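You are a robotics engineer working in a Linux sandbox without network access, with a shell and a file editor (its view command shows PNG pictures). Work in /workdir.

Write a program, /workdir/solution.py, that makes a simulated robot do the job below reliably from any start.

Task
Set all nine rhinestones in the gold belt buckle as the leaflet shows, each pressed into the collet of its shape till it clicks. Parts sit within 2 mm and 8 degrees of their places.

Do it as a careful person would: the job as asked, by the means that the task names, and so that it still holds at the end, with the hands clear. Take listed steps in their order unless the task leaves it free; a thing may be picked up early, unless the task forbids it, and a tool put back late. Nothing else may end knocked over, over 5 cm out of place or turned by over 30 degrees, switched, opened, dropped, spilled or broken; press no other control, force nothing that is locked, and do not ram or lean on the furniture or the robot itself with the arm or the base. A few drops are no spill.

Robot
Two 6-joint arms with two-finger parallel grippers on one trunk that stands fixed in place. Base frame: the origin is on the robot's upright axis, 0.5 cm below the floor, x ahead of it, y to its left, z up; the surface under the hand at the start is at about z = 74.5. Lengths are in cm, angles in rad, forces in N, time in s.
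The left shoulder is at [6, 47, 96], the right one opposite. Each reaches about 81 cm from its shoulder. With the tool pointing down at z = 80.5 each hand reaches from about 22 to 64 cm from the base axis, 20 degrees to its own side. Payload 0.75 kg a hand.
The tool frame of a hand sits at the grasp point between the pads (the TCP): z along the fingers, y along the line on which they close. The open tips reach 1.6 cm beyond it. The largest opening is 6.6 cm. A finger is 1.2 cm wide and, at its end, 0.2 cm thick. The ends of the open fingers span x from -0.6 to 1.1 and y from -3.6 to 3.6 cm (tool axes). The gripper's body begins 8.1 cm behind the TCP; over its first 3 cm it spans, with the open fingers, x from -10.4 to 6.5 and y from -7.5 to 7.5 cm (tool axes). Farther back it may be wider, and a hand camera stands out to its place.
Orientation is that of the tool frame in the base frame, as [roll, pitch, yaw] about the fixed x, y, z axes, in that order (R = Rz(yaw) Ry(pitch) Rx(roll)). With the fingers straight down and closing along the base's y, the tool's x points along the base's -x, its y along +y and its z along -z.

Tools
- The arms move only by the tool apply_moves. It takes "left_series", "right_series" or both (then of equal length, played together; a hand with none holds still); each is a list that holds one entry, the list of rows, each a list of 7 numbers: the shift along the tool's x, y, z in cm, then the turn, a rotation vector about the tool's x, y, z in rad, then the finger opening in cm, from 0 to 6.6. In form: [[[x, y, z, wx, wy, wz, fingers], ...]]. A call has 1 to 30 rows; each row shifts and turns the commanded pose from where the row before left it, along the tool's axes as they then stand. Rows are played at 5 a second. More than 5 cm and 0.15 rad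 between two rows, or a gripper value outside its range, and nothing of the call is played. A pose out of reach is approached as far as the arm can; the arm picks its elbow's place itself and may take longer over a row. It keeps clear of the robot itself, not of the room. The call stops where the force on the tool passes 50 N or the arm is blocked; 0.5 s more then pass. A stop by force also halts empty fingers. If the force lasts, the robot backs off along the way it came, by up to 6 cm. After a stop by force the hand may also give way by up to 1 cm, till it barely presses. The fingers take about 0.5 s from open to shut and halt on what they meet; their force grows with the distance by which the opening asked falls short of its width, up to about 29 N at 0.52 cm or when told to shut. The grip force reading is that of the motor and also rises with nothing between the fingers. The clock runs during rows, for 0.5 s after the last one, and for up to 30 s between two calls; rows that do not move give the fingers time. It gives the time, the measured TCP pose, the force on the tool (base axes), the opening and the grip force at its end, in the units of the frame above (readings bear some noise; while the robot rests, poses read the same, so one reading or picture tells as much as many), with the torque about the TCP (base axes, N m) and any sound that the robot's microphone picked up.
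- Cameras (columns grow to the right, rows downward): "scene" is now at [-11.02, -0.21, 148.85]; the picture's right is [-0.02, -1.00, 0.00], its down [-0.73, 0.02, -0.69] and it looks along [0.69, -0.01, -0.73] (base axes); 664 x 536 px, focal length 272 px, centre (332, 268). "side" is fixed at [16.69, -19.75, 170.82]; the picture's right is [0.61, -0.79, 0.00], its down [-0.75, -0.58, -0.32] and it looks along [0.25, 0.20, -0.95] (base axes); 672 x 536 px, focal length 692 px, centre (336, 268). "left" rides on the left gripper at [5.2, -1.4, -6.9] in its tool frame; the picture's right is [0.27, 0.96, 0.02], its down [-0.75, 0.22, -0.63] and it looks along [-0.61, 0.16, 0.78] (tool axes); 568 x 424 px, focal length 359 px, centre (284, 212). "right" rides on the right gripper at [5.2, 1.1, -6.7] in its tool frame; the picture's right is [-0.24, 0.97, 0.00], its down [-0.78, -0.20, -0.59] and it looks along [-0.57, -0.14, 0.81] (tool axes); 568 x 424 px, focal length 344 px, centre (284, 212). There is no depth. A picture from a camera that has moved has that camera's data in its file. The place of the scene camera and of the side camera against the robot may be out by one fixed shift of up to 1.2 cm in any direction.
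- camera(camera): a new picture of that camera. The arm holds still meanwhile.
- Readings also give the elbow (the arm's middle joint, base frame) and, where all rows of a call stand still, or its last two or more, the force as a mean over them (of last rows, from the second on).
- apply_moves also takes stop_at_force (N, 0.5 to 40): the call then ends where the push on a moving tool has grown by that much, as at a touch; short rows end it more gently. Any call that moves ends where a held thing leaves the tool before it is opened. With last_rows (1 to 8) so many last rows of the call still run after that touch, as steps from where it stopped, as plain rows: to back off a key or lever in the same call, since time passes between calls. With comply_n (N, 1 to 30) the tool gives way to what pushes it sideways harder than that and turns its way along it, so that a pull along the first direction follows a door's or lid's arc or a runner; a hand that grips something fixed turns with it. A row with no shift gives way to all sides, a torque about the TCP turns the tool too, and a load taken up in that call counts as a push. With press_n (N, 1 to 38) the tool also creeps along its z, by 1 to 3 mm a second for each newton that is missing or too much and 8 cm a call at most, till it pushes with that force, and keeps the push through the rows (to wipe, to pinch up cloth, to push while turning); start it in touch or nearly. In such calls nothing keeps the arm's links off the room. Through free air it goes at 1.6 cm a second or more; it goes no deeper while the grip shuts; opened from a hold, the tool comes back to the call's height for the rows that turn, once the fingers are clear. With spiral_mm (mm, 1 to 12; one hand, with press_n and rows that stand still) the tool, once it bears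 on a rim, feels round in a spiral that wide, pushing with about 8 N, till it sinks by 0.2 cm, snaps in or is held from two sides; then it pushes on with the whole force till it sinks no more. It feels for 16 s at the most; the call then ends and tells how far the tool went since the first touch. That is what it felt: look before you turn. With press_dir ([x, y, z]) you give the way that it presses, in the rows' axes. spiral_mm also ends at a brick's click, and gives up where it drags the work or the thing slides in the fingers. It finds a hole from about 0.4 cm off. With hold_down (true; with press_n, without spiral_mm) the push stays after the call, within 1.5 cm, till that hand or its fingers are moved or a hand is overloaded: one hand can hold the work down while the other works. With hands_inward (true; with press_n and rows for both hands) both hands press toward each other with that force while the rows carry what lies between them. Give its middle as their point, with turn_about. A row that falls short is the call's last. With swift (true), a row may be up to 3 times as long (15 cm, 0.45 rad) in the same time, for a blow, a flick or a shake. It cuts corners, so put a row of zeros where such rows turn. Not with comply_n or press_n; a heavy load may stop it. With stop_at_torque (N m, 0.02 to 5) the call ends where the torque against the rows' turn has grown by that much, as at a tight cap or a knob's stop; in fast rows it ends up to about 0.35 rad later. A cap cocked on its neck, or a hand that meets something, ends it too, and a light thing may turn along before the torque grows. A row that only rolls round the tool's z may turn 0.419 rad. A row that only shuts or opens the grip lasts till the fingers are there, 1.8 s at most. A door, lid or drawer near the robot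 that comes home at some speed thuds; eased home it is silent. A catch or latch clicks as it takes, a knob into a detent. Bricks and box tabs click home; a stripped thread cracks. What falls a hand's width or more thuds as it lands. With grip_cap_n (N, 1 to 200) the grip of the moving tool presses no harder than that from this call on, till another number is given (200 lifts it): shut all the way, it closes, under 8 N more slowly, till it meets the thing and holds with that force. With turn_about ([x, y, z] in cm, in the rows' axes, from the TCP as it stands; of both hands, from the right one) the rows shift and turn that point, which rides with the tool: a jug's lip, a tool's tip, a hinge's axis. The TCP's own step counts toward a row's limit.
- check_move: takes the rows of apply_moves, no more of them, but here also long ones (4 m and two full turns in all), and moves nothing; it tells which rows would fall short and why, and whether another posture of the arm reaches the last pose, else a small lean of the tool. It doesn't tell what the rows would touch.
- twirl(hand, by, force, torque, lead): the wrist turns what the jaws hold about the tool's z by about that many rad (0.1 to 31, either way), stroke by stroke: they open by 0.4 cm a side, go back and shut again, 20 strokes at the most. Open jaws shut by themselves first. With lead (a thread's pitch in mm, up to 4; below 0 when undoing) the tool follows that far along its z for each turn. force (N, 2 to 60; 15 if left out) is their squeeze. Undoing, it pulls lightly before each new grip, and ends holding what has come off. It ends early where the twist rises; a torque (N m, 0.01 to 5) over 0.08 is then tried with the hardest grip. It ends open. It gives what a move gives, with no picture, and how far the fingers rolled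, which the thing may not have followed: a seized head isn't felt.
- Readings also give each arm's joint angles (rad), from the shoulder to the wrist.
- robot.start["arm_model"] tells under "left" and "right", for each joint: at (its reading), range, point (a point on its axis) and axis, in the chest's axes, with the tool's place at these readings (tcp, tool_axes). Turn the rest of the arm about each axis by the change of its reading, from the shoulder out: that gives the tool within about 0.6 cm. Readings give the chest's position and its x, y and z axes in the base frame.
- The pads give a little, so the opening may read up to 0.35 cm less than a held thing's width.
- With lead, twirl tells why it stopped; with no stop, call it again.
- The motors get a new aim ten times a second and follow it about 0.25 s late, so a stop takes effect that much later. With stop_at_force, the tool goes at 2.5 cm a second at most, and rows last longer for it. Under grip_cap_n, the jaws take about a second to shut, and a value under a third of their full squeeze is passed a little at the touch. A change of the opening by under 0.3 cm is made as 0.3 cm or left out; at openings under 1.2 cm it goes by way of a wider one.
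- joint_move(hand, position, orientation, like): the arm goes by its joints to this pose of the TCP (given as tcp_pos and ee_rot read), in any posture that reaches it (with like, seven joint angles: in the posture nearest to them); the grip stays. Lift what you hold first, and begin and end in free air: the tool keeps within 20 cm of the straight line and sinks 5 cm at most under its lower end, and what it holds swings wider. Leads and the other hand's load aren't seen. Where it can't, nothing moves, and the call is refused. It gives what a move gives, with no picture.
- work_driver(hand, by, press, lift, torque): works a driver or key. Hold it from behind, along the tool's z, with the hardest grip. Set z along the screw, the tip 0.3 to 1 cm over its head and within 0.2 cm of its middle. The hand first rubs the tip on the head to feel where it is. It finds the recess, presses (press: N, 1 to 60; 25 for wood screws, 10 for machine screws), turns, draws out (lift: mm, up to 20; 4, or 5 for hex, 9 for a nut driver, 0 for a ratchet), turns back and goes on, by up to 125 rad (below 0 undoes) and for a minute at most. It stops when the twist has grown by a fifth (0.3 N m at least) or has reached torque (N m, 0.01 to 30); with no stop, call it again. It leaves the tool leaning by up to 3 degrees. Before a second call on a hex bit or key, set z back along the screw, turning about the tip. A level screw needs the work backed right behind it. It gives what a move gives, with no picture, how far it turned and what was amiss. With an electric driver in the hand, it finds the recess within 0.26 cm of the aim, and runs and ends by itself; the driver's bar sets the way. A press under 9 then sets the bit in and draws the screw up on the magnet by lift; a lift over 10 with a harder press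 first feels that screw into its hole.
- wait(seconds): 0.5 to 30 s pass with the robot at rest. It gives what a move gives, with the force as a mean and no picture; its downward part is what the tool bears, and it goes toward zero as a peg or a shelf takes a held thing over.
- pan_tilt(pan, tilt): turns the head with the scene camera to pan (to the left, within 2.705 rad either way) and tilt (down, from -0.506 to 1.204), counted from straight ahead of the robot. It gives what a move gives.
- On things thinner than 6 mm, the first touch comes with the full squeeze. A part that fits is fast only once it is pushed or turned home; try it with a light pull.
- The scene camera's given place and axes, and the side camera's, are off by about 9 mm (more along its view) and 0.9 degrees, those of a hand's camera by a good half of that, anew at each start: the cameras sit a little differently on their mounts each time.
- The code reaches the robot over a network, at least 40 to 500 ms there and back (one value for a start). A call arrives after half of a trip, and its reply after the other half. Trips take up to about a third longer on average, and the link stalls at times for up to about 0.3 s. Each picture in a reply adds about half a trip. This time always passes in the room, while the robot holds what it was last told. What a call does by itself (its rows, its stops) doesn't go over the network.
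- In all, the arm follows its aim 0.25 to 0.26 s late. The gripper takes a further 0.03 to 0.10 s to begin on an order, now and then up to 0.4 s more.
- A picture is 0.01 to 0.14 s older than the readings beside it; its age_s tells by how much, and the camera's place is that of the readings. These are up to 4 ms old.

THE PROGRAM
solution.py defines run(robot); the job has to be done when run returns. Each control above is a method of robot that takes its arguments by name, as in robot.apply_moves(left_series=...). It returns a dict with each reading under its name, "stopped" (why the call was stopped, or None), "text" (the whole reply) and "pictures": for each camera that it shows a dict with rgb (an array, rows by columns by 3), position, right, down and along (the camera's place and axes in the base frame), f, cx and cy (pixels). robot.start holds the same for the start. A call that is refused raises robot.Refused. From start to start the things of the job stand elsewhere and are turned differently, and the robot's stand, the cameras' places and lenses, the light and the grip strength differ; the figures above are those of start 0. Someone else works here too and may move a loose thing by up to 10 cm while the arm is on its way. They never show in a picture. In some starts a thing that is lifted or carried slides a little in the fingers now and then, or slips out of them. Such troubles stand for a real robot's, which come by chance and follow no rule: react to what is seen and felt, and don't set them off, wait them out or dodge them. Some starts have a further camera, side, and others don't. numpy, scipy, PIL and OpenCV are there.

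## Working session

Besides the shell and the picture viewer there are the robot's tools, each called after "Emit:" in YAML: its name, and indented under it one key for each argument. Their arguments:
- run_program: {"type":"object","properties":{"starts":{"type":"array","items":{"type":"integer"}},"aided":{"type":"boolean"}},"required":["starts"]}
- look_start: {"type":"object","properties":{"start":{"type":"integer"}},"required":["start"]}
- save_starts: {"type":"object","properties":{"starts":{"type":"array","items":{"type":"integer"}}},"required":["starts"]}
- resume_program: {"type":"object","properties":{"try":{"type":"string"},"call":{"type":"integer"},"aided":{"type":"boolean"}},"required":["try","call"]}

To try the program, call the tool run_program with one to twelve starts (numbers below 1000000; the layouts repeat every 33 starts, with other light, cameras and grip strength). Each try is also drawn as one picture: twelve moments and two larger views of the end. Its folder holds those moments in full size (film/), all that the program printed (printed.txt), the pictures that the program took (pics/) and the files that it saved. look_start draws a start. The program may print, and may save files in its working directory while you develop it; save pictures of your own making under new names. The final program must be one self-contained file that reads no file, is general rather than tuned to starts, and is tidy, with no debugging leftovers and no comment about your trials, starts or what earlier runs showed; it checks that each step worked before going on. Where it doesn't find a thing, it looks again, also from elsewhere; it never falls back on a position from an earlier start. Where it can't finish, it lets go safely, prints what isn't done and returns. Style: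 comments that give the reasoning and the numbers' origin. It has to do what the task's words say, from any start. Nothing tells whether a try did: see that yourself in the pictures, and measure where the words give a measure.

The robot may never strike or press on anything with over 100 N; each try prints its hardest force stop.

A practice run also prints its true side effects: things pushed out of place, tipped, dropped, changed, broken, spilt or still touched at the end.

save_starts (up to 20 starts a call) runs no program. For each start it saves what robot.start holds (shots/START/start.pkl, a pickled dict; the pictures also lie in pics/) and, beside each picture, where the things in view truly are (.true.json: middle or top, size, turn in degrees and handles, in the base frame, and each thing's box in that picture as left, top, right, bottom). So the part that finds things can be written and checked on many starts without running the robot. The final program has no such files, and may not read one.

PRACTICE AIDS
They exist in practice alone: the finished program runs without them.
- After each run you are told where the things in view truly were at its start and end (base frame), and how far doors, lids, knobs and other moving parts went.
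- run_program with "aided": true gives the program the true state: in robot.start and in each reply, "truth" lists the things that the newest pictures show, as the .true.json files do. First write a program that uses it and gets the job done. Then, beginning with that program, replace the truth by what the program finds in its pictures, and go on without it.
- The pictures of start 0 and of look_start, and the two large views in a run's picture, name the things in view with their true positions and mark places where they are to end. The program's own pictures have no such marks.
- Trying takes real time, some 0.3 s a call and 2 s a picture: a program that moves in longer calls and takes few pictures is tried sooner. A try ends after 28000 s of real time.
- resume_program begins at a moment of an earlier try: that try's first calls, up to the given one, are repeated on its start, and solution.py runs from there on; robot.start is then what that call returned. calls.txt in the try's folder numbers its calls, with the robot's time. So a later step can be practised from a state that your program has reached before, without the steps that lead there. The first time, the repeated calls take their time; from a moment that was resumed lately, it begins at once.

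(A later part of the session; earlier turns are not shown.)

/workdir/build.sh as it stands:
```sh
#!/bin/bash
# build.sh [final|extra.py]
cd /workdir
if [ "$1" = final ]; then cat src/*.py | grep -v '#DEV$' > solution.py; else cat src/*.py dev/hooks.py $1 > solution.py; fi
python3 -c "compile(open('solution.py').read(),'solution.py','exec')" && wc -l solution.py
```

View /workdir/runs/025_start33/film.png

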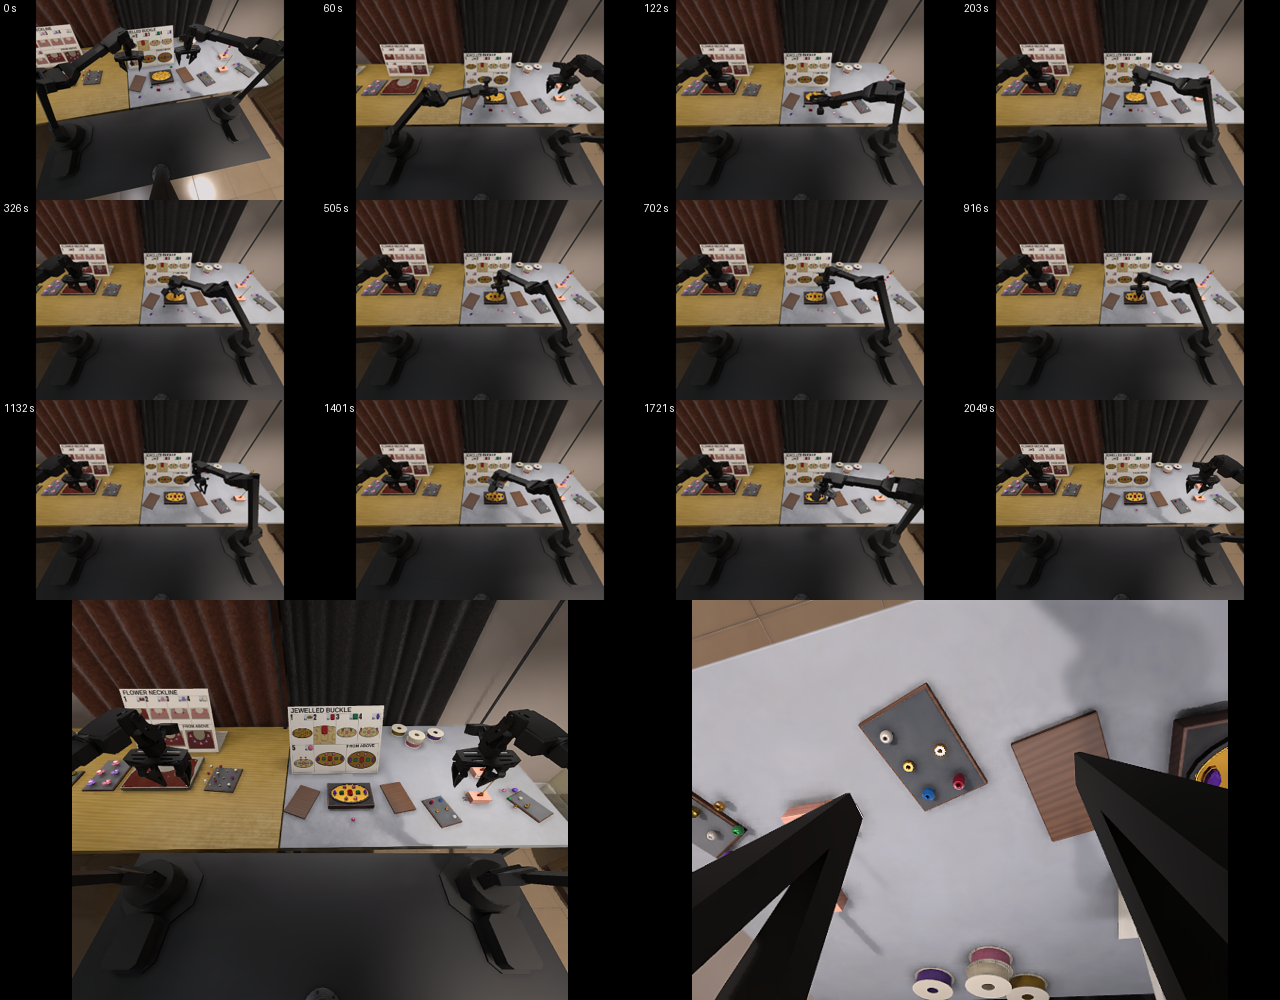

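```bash
cd /workdir && cat dev/hooks.py dev/load.py dev/t8.py dev/ed.py; ls runs/025_start33/pics | wc -l; ls runs/025_start33/film
```

```text
# ===== development hooks =====
import pickle as _pk, builtins as _bi, traceback as _tb, time as _time
np.set_printoptions(precision=3, suppress=True, linewidth=250)
_S = dict(lines=[], truth={}, t=0, orders=[], photos=[], fits=[], tiles=[], calls=0)
def log(*a):
    _S['lines'].append(f"[{_S['calls']}] " + ' '.join(str(round(float(v), 3) if isinstance(v, (float, np.floating)) else v) for v in a))
def print(*a):
    log('PRINT', *a); _bi.print(*a)
def _truth(r):
    if r.get('truth'):
        _S['stones'] = [t for t in r['truth'] if 'rhinestone' in t['name']] or _S.get('stones', [])
        for t in r['truth']: _S['truth'][t['name']] = t
def dev_read(arm, r):
    _S['t'] = r['t']; _truth(r)
    extra = [l for l in r['text'].split('\n') if l.strip() and not l.startswith(('t:', 'left_', 'right_', 'chest', 'head', 'truth', 'left joints', 'right joints'))]
    if extra and _S['calls'] > 2: log('TEXT', ' | '.join(extra)[:300])
def dev_order(arm, angles):
    _S['orders'].append((_S['calls'], arm.side, np.array(angles), arm.joints, arm.force))
def dev_photo(arm, p, data):
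    p.call = _S['calls']
    _S['photos'].append(dict(call=p.call, side=arm.side, pose=p.pose, tool=arm.tool, joints=arm.joints, opening=arm.opening, cast=np.median(arm.casts, axis=0), data={k: v for k, v in data.items() if k != 'rgb'}, stones=_S.get('stones')))
def _near(kind, pt):
    c = [t for t in _S.get('stones', []) if kind.name in t['name']]
    return min(c, key=lambda t: np.linalg.norm(np.array(t['centre']) - pt)) if c else None
def _tile(pic, kind, pose, scale, o, text):
    uv = pic.project(carry(pose, MIDDLE)); w = pic.pixels_per_cm(pose[:3, 3]) * 2.3; N = 190; sc = N / (2 * w)
    im = cv2.warpAffine((255 * (pic.rgb.clip(0, 255) / 255) ** .7).astype(np.uint8), np.array([[1 / sc, 0, uv[0] - w], [0, 1 / sc, uv[1] - w]]), (N, N), flags=cv2.INTER_CUBIC | cv2.WARP_INVERSE_MAP)
    if o is not None:
        cv2.polylines(im, [cv2.convexHull(((pic.project(carry(pose, kind.corners * scale)) - uv + w) * sc * 16).astype(np.int32))], True, (0, 255, 255), 1, cv2.LINE_AA, 4)
        for q in (o - uv + w) * sc: cv2.circle(im, tuple(int(v * 16) for v in q), 12, (255, 255, 255), -1, cv2.LINE_AA, 4)
    cv2.putText(im, f'{pic.call} {text}', (2, 12), 0, .45, (0, 255, 0), 1); _S['tiles'].append(im)
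def dev_fit(job, tag, kind, pose, sights, misfit):
    m = carry(pose, [0, 0, .61]); t = _near(kind, m); per = 360 / len(kind.turns)
    log(tag, kind.name, m.round(2), 'tilt', round(np.degrees(tilt_of(pose)), 1), 'misfit', misfit, *(['| err', (m - t['centre']).round(2), round((np.degrees(yaw_of(pose)) - t['yaw'] + per / 2) % per - per / 2, 1), 'true tilt', t['tilt']] if t else []))
    _S['fits'].append(dict(tag=tag, kind=kind.name, pose=pose, sights=[(p.call, o) for p, o in sights], truth=t, scale=job.bench.scale, misfit=misfit))
    for p, o in sights: _tile(p, kind, pose, job.bench.scale, o, f'{tag} {misfit:.2f}')
def dev_truth(job, arm, stone, seat):
    if 'stones' not in _S: return
    p = arm.photograph(); t = _near(stone.kind, seat[:3, 3]); per = 360 / len(stone.kind.turns)
    log('  TRUE', (np.array(t['centre']) - carry(seat, [0, 0, .61])).round(2), 'yaw', round((t['yaw'] - np.degrees(yaw_of(seat)) + per / 2) % per - per / 2, 1), 'tilt', t['tilt'], t['foot_top_z'])
    _tile(p, stone.kind, seat, 1, None, 'check')
class _Robot:
    def __init__(s, r): s._r = r; s.start = r.start; s.Refused = r.Refused
    def __getattr__(s, n):
        def f(**k):
            _S['calls'] += 1; r = getattr(s._r, n)(**k); _truth(r); return r
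        return f
_run = run
_init = Job.__init__
def _keep(s, robot): _S['job'] = s; _init(s, robot)
Job.__init__ = _keep
def run(robot):
    t0 = _time.process_time()
    try: _run(_Robot(robot))
    except Exception: log(_tb.format_exc()); raise
    finally:
        log('END t', _S['t'], 'cpu', _time.process_time() - t0)
        open('log.txt', 'w').write('\n'.join(_S['lines']) + '\n')
        j = _S['job']; b = j.bench
        _pk.dump(dict(orders=_S['orders'], photos=_S['photos'], fits=_S['fits'], truth=_S['truth'], arms={a.side: (a.offsets, a.mount, a.given_mount) for a in j.arms}, bench=b and (b.buckle, b.scale, b.leaflet)), open('log.pkl', 'wb'))
        T = _S['tiles']
        for k in range(0, len(T), 48):
            t = T[k:k + 48]; t += [t[0] * 0] * (-len(t) % 8)
            cv2.imwrite(f'tiles{k // 48}.png', np.vstack([np.hstack(t[i:i + 8]) for i in range(0, len(t), 8)])[:, :, ::-1])
def dev_sight(picture, stone, outline):
    if len(outline) < 12: _tile(picture, stone.kind, stone.pose, 1, None, 'NOT SEEN')
import glob,pickle,json,time,sys,os
for f in sorted(glob.glob('/workdir/src/*.py')): exec(compile(open(f).read(),f,'exec'))
np.set_printoptions(precision=3,suppress=True,linewidth=200)
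VERB=[0]
def log(*a):
    if VERB[0]: print(*[round(float(v),3) if isinstance(v,(float,np.floating)) else v for v in a])
def things(s):
    th={}
    for f in glob.glob(f'/workdir/shots/{s}/pics/*.true.json'):
        for t in json.load(open(f))['things']:
            if 'centre' in t: th[t['name'],tuple(t['centre'])]=t
    return list(th.values())
class Run:
    def __init__(s,name):
        s.dir=glob.glob(f'/workdir/runs/{name}')[0]; s.L=pickle.load(open(s.dir+'/log.pkl','rb'))
        f=sorted([x for x in glob.glob(s.dir+'/pics/*.png') if x.endswith(('left.png','right.png')) and '/000_' not in x],key=lambda x:int(os.path.basename(x).split('_')[0]))
        f=f[len(f)-len(s.L['photos']):]; s.ph={p['call']:dict(p,file=x) for p,x in zip(s.L['photos'],f)}
        s.buckle,s.scale,s.leaflet=s.L['bench']; s.fits=s.L['fits']
    def picture(s,call):
        p=s.ph[call]; arm=Arm.__new__(Arm); arm.side=p['side']; arm.offsets,arm.mount,_=s.L['arms'][arm.side]; arm.joints=p['joints']; arm.opening=p['opening']; arm.casts=[p['cast']]*5; arm.clicked=False
        data=dict(p['data'],rgb=cv2.imread(p['file'])[:,:,::-1])
        arm.robot=type('R',(),dict(camera=staticmethod(lambda camera:dict(pictures={camera:data}))))
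        P=arm.photograph(); P.call=call; P.tool=arm.tool; return P
def dev_photo(*a): pass
def gam(P): return (255*(P.rgb.clip(0,255)/255)**.7).astype(np.uint8).copy()
def sheet(T,cols,name='dev/m.png'):
    T=list(T); T+=[T[0]*0]*(-len(T)%cols); cv2.imwrite(name,np.vstack([np.hstack(T[i:i+cols]) for i in range(0,len(T),cols)])[:,:,::-1])
KN={k.name:k for k in KINDS}
def tile(P,kind,pose,scale,o,text,N=300,half=2.3,extra=None):
    uv=P.project(carry(pose,MIDDLE)); w=P.pixels_per_cm(pose[:3,3])*half; sc=N/(2*w)
    im=cv2.warpAffine(gam(P),np.array([[1/sc,0,uv[0]-w],[0,1/sc,uv[1]-w]]),(N,N),flags=cv2.INTER_CUBIC|cv2.WARP_INVERSE_MAP)
    cv2.polylines(im,[cv2.convexHull(((P.project(carry(pose,kind.corners*scale))-uv+w)*sc*16).astype(np.int32))],True,(0,255,255),1,cv2.LINE_AA,4)
    if o is not None:
        for q in (o-uv+w)*sc: cv2.circle(im,tuple(int(v*16) for v in q),14,(255,255,255),-1,cv2.LINE_AA,4)
    cv2.putText(im,f'{P.call} {text}',(2,14),0,.5,(0,255,0),1); return im
def dev_sight(*a): pass
def dev_fit(*a): pass
exec(open('dev/load.py').read())
R=Run(sys.argv[1]); a,b=int(sys.argv[2]),int(sys.argv[3]); T=[]
for c in sorted(R.ph):
    if a<=c<=b:
        im=gam(R.picture(c)); cv2.putText(im,str(c),(4,20),0,.7,(0,255,0),2); T.append(im)
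sheet(T[:9],3)
def sub(f,a,b):
    f='/workdir/'+f; s=open(f).read(); assert s.count(a)==1,(f,a,s.count(a)); open(f,'w').write(s.replace(a,b))
def between(f,a,b,new):
    f='/workdir/'+f; s=open(f).read(); assert s.count(a)==1,(f,a,s.count(a)); i=s.index(a); j=s.index(b,i); open(f,'w').write(s[:i]+new+s[j:])
GEO,SHP,PIC,BUC,STO,ARM,BEN,JOB=['src/'+n+'.py' for n in '10_geometry 20_shapes 30_picture 40_buckle 50_stonefit 60_arm 70_bench 80_job'.split()]
454
00_0s.png
01_60s.png
02_122s.png
03_203s.png
04_326s.png
05_505s.png
06_702s.png
07_916s.png
08_1132s.png
09_1401s.png
10_1721s.png
11_2049s.png
```

```bash
cd /workdir && ./build.sh && ls runs/025_start33/pics | grep png | tr '\n' ' ' | cut -c1-3500; head -5 runs/025_start33/calls.txt
```

```text
1790 solution.py
000_left.png 000_right.png 000_scene.png 000_side.png 001_left.png 002_right.png 009_scene.png 012_left.png 016_left.png 023_left.png 025_left.png 029_left.png 032_left.png 034_left.png 037_left.png 041_left.png 044_left.png 051_right.png 054_right.png 057_right.png 061_right.png 065_right.png 068_right.png 072_right.png 076_right.png 080_right.png 082_right.png 085_right.png 087_right.png 089_right.png 091_right.png 094_right.png 096_right.png 098_right.png 1008_right.png 100_right.png 1010_right.png 103_right.png 108_left.png 110_left.png 112_left.png 117_right.png 119_right.png 124_right.png 134_right.png 144_right.png 146_right.png 150_right.png 166_right.png 168_right.png 171_right.png 174_right.png 183_right.png 194_right.png 196_right.png 199_right.png 213_right.png 216_right.png 223_right.png 232_right.png 241_right.png 243_right.png 247_right.png 262_right.png 267_left.png 269_left.png 273_right.png 275_right.png 280_right.png 288_right.png 300_right.png 302_right.png 306_right.png 321_right.png 323_right.png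 328_right.png 336_right.png 342_right.png 344_right.png 349_right.png 363_right.png 367_right.png 369_right.png 371_right.png 373_right.png 378_right.png 388_right.png 399_right.png 401_right.png 405_right.png 418_right.png 420_right.png 427_right.png 435_right.png 441_right.png 443_right.png 447_right.png 461_right.png 464_right.png 466_right.png 468_right.png 474_right.png 484_right.png 502_right.png 504_right.png 508_right.png 519_right.png 521_right.png 525_right.png 528_right.png 532_right.png 539_right.png 541_right.png 543_right.png 545_right.png 547_right.png 549_right.png 552_right.png 554_right.png 556_right.png 558_right.png 562_left.png 564_left.png 566_left.png 568_left.png 570_left.png 572_left.png 576_right.png 578_right.png 580_right.png 582_right.png 589_right.png 591_right.png 593_right.png 595_right.png 597_right.png 599_right.png 602_right.png 607_right.png 617_right.png 625_right.png 627_right.png 629_right.png 631_right.png 633_right.png 635_right.png 637_right.png 639_right.png 641_right.png 643_right.png 648_left.png 650_left.png 652_left.png 654_left.png 656_left.png 658_left.png 662_right.png 664_right.png 667_right.png 669_right.png 675_right.png 681_right.png 687_right.png 705_right.png 707_right.png 711_right.png 717_right.png 726_right.png 739_right.png 741_right.png 747_right.png 767_right.png 769_right.png 771_right.png 773_right.png 775_right.png 777_right.png 779_right.png 781_right.png 783_right.png 785_right.png 787_right.png 789_right.png 791_right.png 793_right.png 797_left.png 799_left.png 801_left.png 803_left.png 806_left.png 808_left.png 812_right.png 814_right.png 818_right.png 840_right.png 842_right.png 844_right.png 846_right.png 848_right.png 850_right.png 852_right.png 855_right.png 857_right.png 859_right.png 863_left.png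 865_left.png 867_left.png 869_left.png 871_left.png 873_left.png 877_right.png 879_right.png 883_right.png 911_right.png 913_right.png 921_right.png 928_right.png 939_right.png 942_right.png 947_right.png 958_right.png 960_right.png 967_right.png 976_right.png 987_right.png 989_right.png 994_right.png 
1 0.1 s camera
2 0.3 s camera
3 4.6 s apply_moves
4 5.4 s joint_move
5 8.2 s apply_moves
```

Emit:
run_program:
  starts: [33,66]

```text
start 33: the program ran to its end; ended at 1249 s after 559 calls; force stops 0; side effects: none; picture: runs/026_start33/film.png
truly, at the start (base frame, cm): 
truly, at the end (base frame, cm): oblong red rhinestone middle [49.3, -13.0, 77.9], turned -89.0 degrees; square green rhinestone middle [49.3, -16.7, 77.9], turned 1.0 degrees; square green rhinestone middle [49.2, -9.4, 77.9], turned -89.0 degrees; pointed purple rhinestone middle [49.4, -19.9, 77.9], turned 91.0 degrees; pointed purple rhinestone middle [49.2, -6.2, 77.9], turned -89.0 degrees; round pink rhinestone middle [45.9, -11.0, 77.9], turned -146.0 degrees; round pink rhinestone middle [45.9, -15.2, 77.9], turned 155.0 degrees; round pink rhinestone middle [52.7, -15.1, 77.9], turned -86.0 degrees; round pink rhinestone middle [52.6, -10.9, 77.9], turned 28.0 degrees; faceted pink bead middle [36.0, -51.3, 76.1], turned -73.0 degrees; gold spacer bead middle [40.5, -49.9, 75.8], turned -73.0 degrees; round cream bead middle [37.4, -55.9, 76.0], turned -73.0 degrees; red barrel bead middle [44.9, -48.6, 76.5], turned -73.0 degrees; bead board middle [41.2, -52.2, 74.9], turned -73.0 degrees; gold spacer bead middle [41.8, -54.5, 75.8], turned -73.0 degrees; faceted blue bead middle [46.3, -53.2, 76.1], turned -73.0 degrees

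start 66: the program ran to its end; ended at 1230 s after 540 calls; force stops 0; side effects: none; picture: runs/026_start66/film.png
truly, at the start (base frame, cm): 
truly, at the end (base frame, cm): oblong red rhinestone middle [49.2, -13.1, 77.9], turned -89.0 degrees; square green rhinestone middle [49.3, -16.7, 77.9], turned 1.0 degrees; square green rhinestone middle [49.2, -9.4, 77.9], turned -89.0 degrees; pointed purple rhinestone middle [49.3, -19.9, 77.9], turned -89.0 degrees; pointed purple rhinestone middle [49.1, -6.2, 77.9], turned -90.0 degrees; round pink rhinestone middle [45.8, -11.0, 77.9], turned -145.0 degrees; round pink rhinestone middle [45.9, -15.2, 77.9], turned -31.0 degrees; round pink rhinestone middle [52.6, -15.1, 77.9], turned -120.0 degrees; round pink rhinestone middle [52.6, -10.9, 77.9], turned -89.0 degrees; faceted pink bead middle [36.0, -51.3, 76.1], turned -73.0 degrees; gold spacer bead middle [40.5, -49.9, 75.8], turned -73.0 degrees; round cream bead middle [37.4, -55.9, 76.0], turned -73.0 degrees; red barrel bead middle [44.9, -48.6, 76.5], turned -73.0 degrees; bead board middle [41.2, -52.2, 74.9], turned -73.0 degrees; gold spacer bead middle [41.8, -54.5, 75.8], turned -73.0 degrees; faceted blue bead middle [46.3, -53.2, 76.1], turned -73.0 degrees
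```

```bash
cd /workdir && cat > dev/raw.py <<'E'
# sheet of raw pictures of any run: raw.py RUN n1 n2 ...
import sys,glob,cv2,numpy as np
d='runs/'+sys.argv[1]+'/pics/'; T=[]
for n in sys.argv[2:]:
    f=glob.glob(d+'%03d_*.png'%int(n))[0]; im=cv2.imread(f); im=(255*(im/255.)**.7).astype(np.uint8)
    im=cv2.resize(im,(568,424)); cv2.putText(im,n,(4,20),0,.7,(0,255,0),2); T.append(im)
T+=[T[0]*0]*(-len(T)%3)
cv2.imwrite('dev/m.png',np.vstack([np.hstack(T[i:i+3]) for i in range(0,len(T),3)]))
E
rm -f dev/m.png; python3 dev/raw.py 025_start33 519 521 525 528 532 539 541 543 545
```

```text
(no output)
```

View /workdir/dev/m.png

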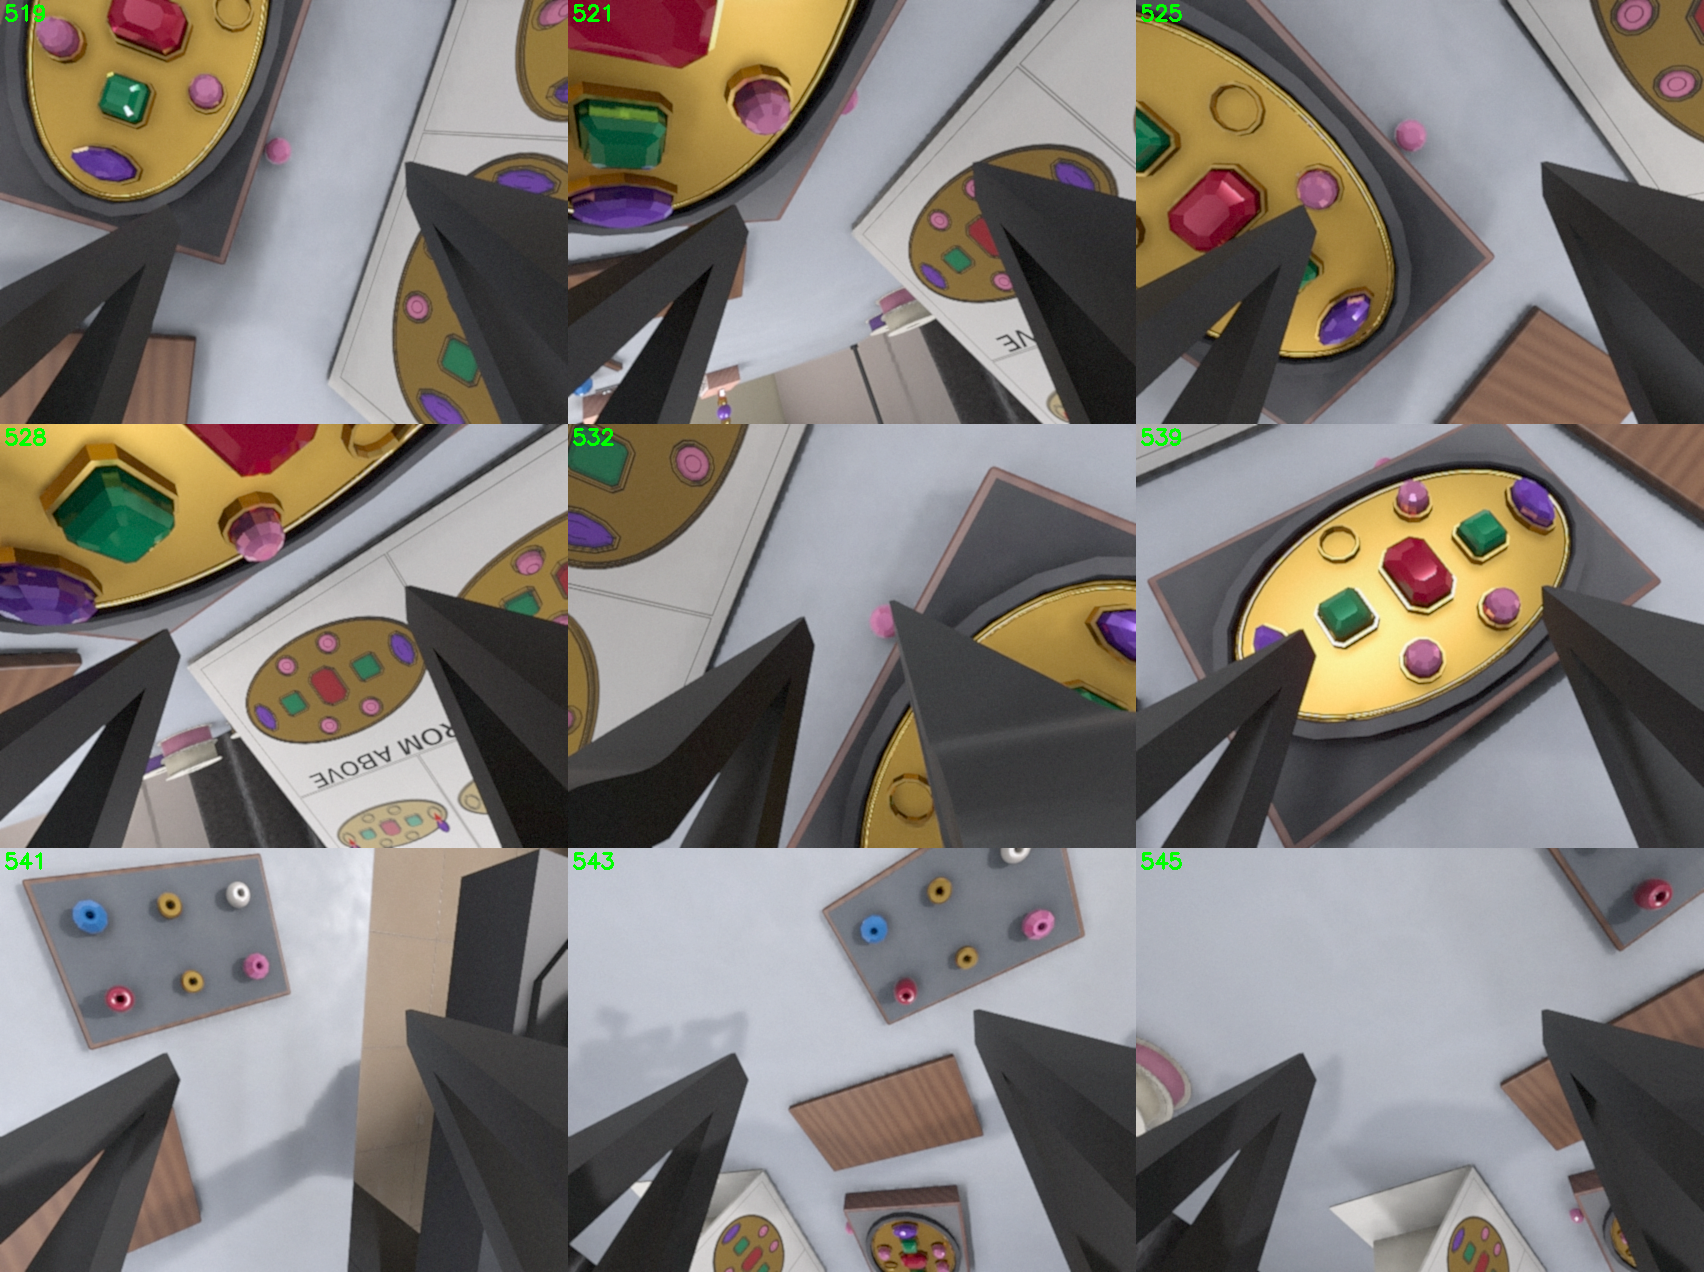

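```bash
cd /workdir && rm -f dev/m.png; python3 dev/raw.py 025_start33 461 464 466 468 474 484 502 504 508 && cp dev/m.png dev/m1.png && python3 dev/raw.py 025_start33 576 578 580 582 589 591 593 595 597 && cp dev/m.png dev/m2.png; sed -n '455,510p' runs/025_start33/calls.txt | tr '\n' ';'
```

```text
455 1043.1 s apply_moves;456 1043.2 s camera;457 1045.8 s apply_moves;458 1048.2 s apply_moves;459 1050.7 s apply_moves;460 1052.3 s apply_moves;461 1053.5 s apply_moves;462 1054.8 s apply_moves;463 1056.0 s apply_moves;464 1057.6 s apply_moves;465 1059.4 s apply_moves;466 1061.6 s apply_moves;467 1061.7 s camera;468 1068.1 s apply_moves;469 1068.2 s camera;470 1075.1 s apply_moves;471 1076.0 s apply_moves;472 1076.1 s camera;473 1083.1 s apply_moves;474 1084.3 s apply_moves;475 1084.4 s camera;476 1094.5 s apply_moves;477 1098.1 s apply_moves;478 1100.0 s apply_moves;479 1100.1 s camera;480 1102.0 s apply_moves;481 1104.4 s apply_moves;482 1106.1 s apply_moves;483 1107.7 s apply_moves;484 1109.5 s apply_moves;485 1112.2 s apply_moves;486 1112.4 s camera;487 1117.6 s apply_moves;488 1117.7 s camera;489 1120.6 s apply_moves;490 1120.8 s camera;491 1123.7 s apply_moves;492 1123.8 s camera;493 1126.7 s apply_moves;494 1126.8 s camera;495 1129.0 s apply_moves;496 1129.1 s camera;497 1131.7 s apply_moves;498 1131.8 s camera;499 1134.8 s apply_moves;500 1134.9 s camera;501 1137.4 s apply_moves;502 1137.5 s camera;503 1140.0 s apply_moves;504 1140.1 s camera;505 1145.2 s apply_moves;506 1146.0 s joint_move;507 1151.2 s apply_moves;508 1151.4 s camera;509 1153.9 s apply_moves;510 1154.0 s camera;
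```

View /workdir/dev/m1.png

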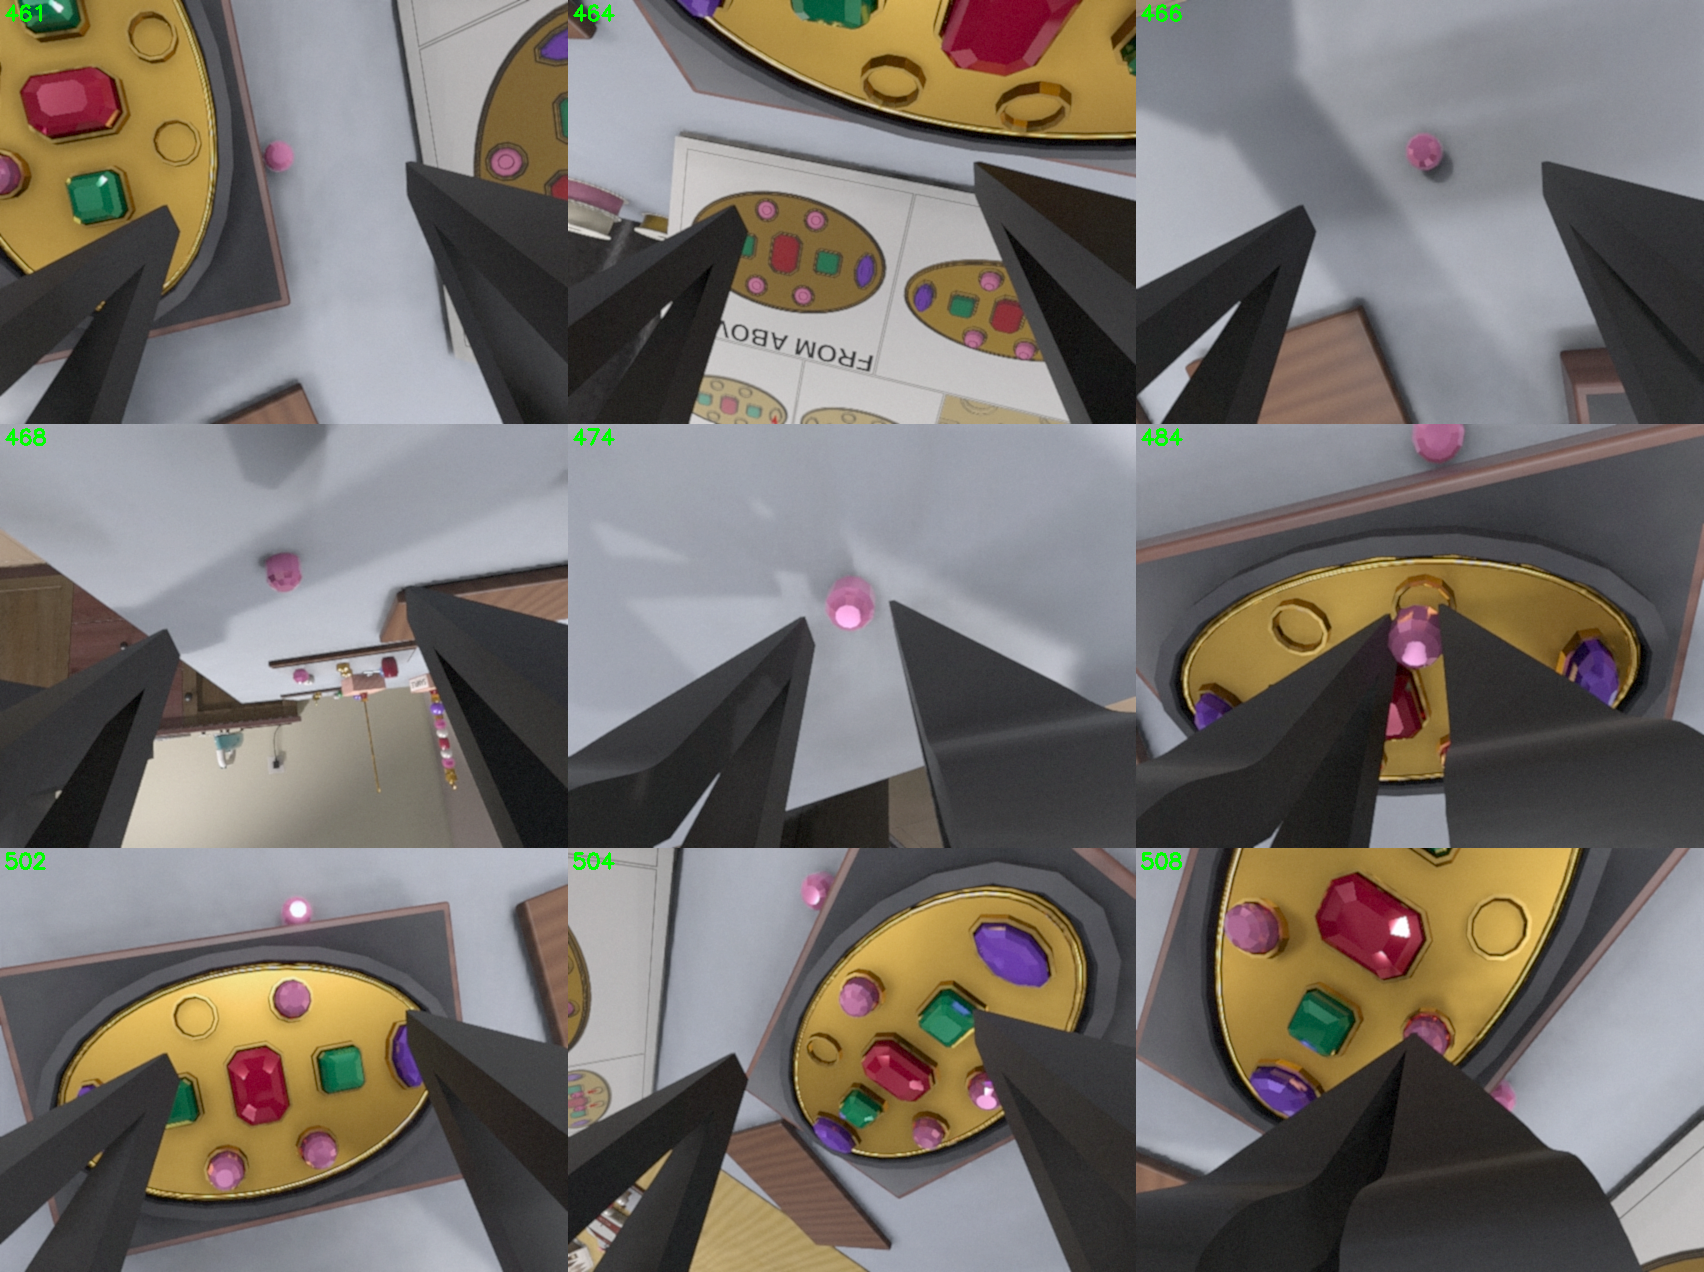

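View /workdir/dev/m2.png

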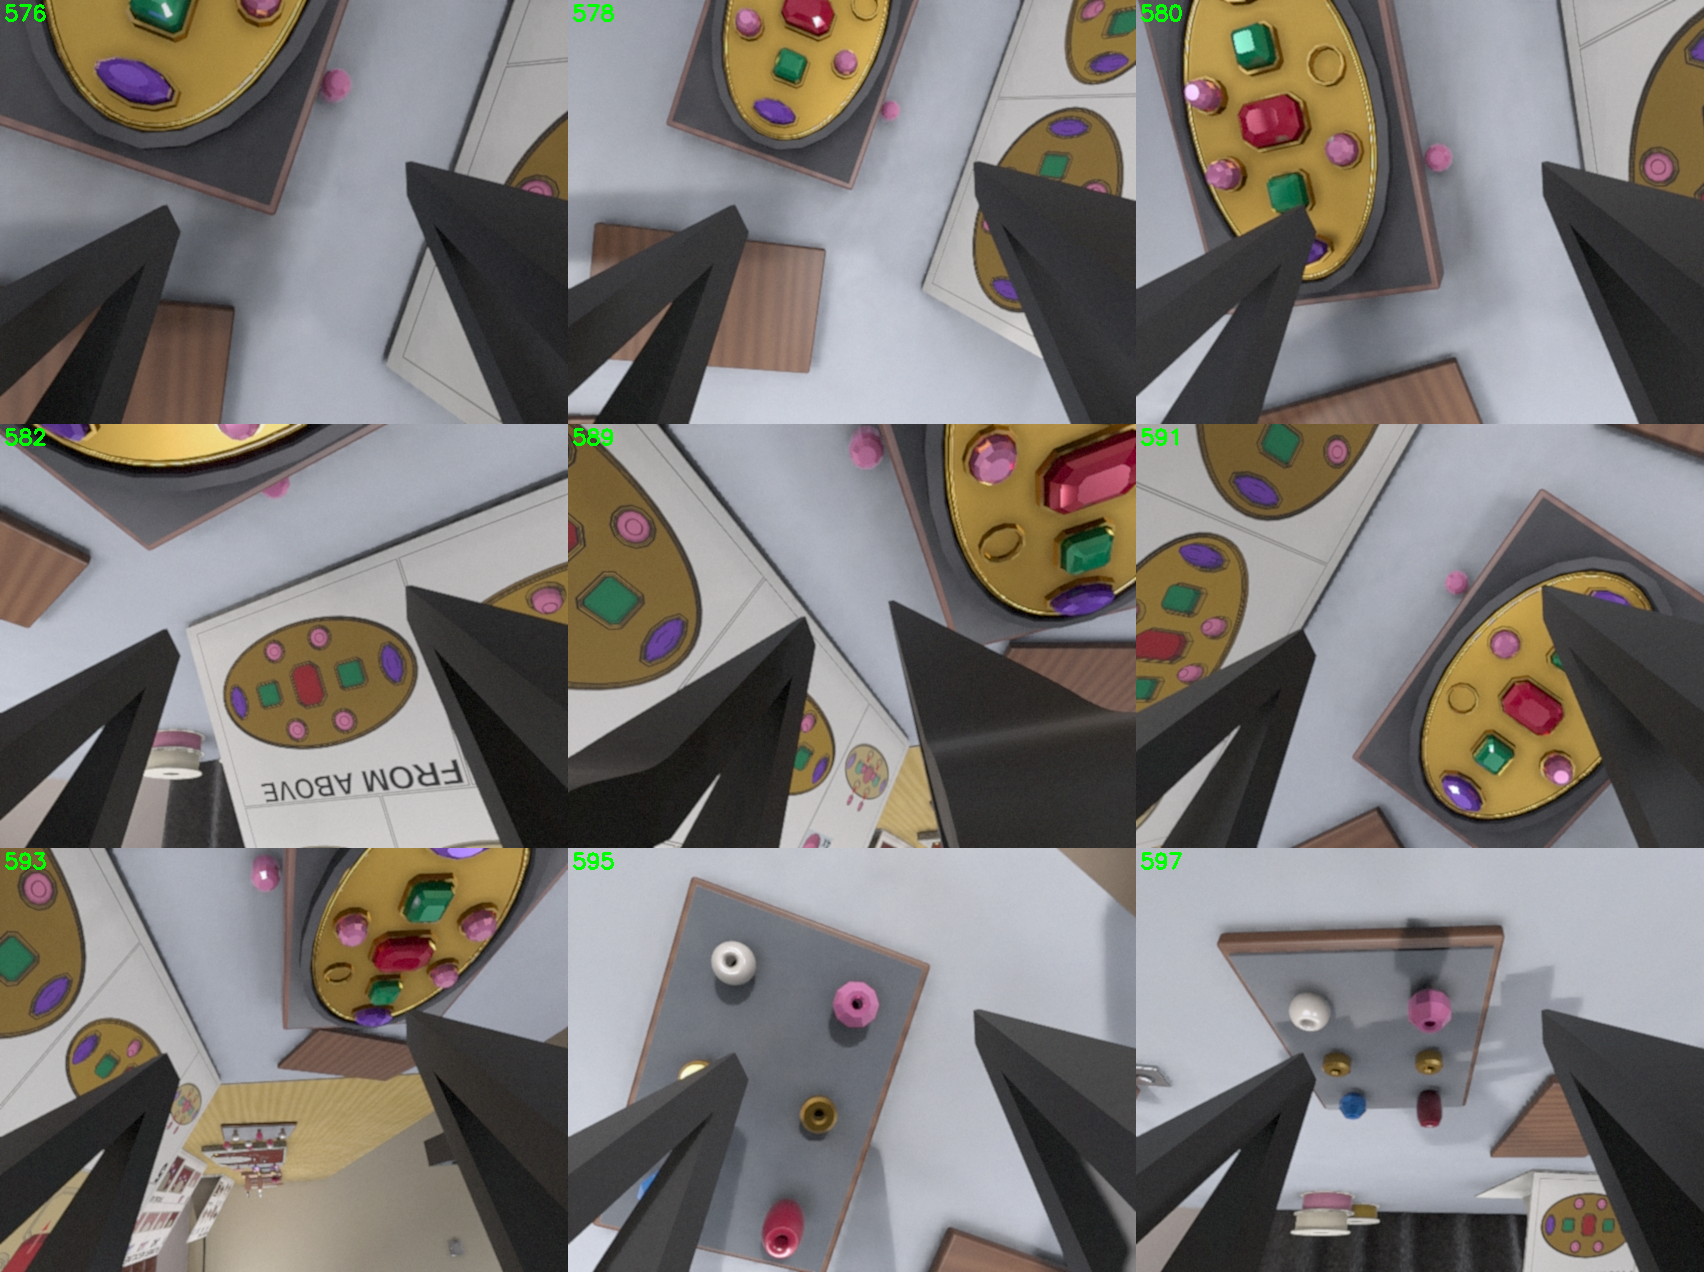

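```bash
cd /workdir && rm -f dev/m*.png; python3 dev/raw.py 025_start33 599 602 607 617 662 664 667 669 675 && cp dev/m.png dev/m1.png && python3 dev/raw.py 025_start33 681 687 705 707 711 717 726 739 741 && cp dev/m.png dev/m2.png
```

```text
(no output)
```

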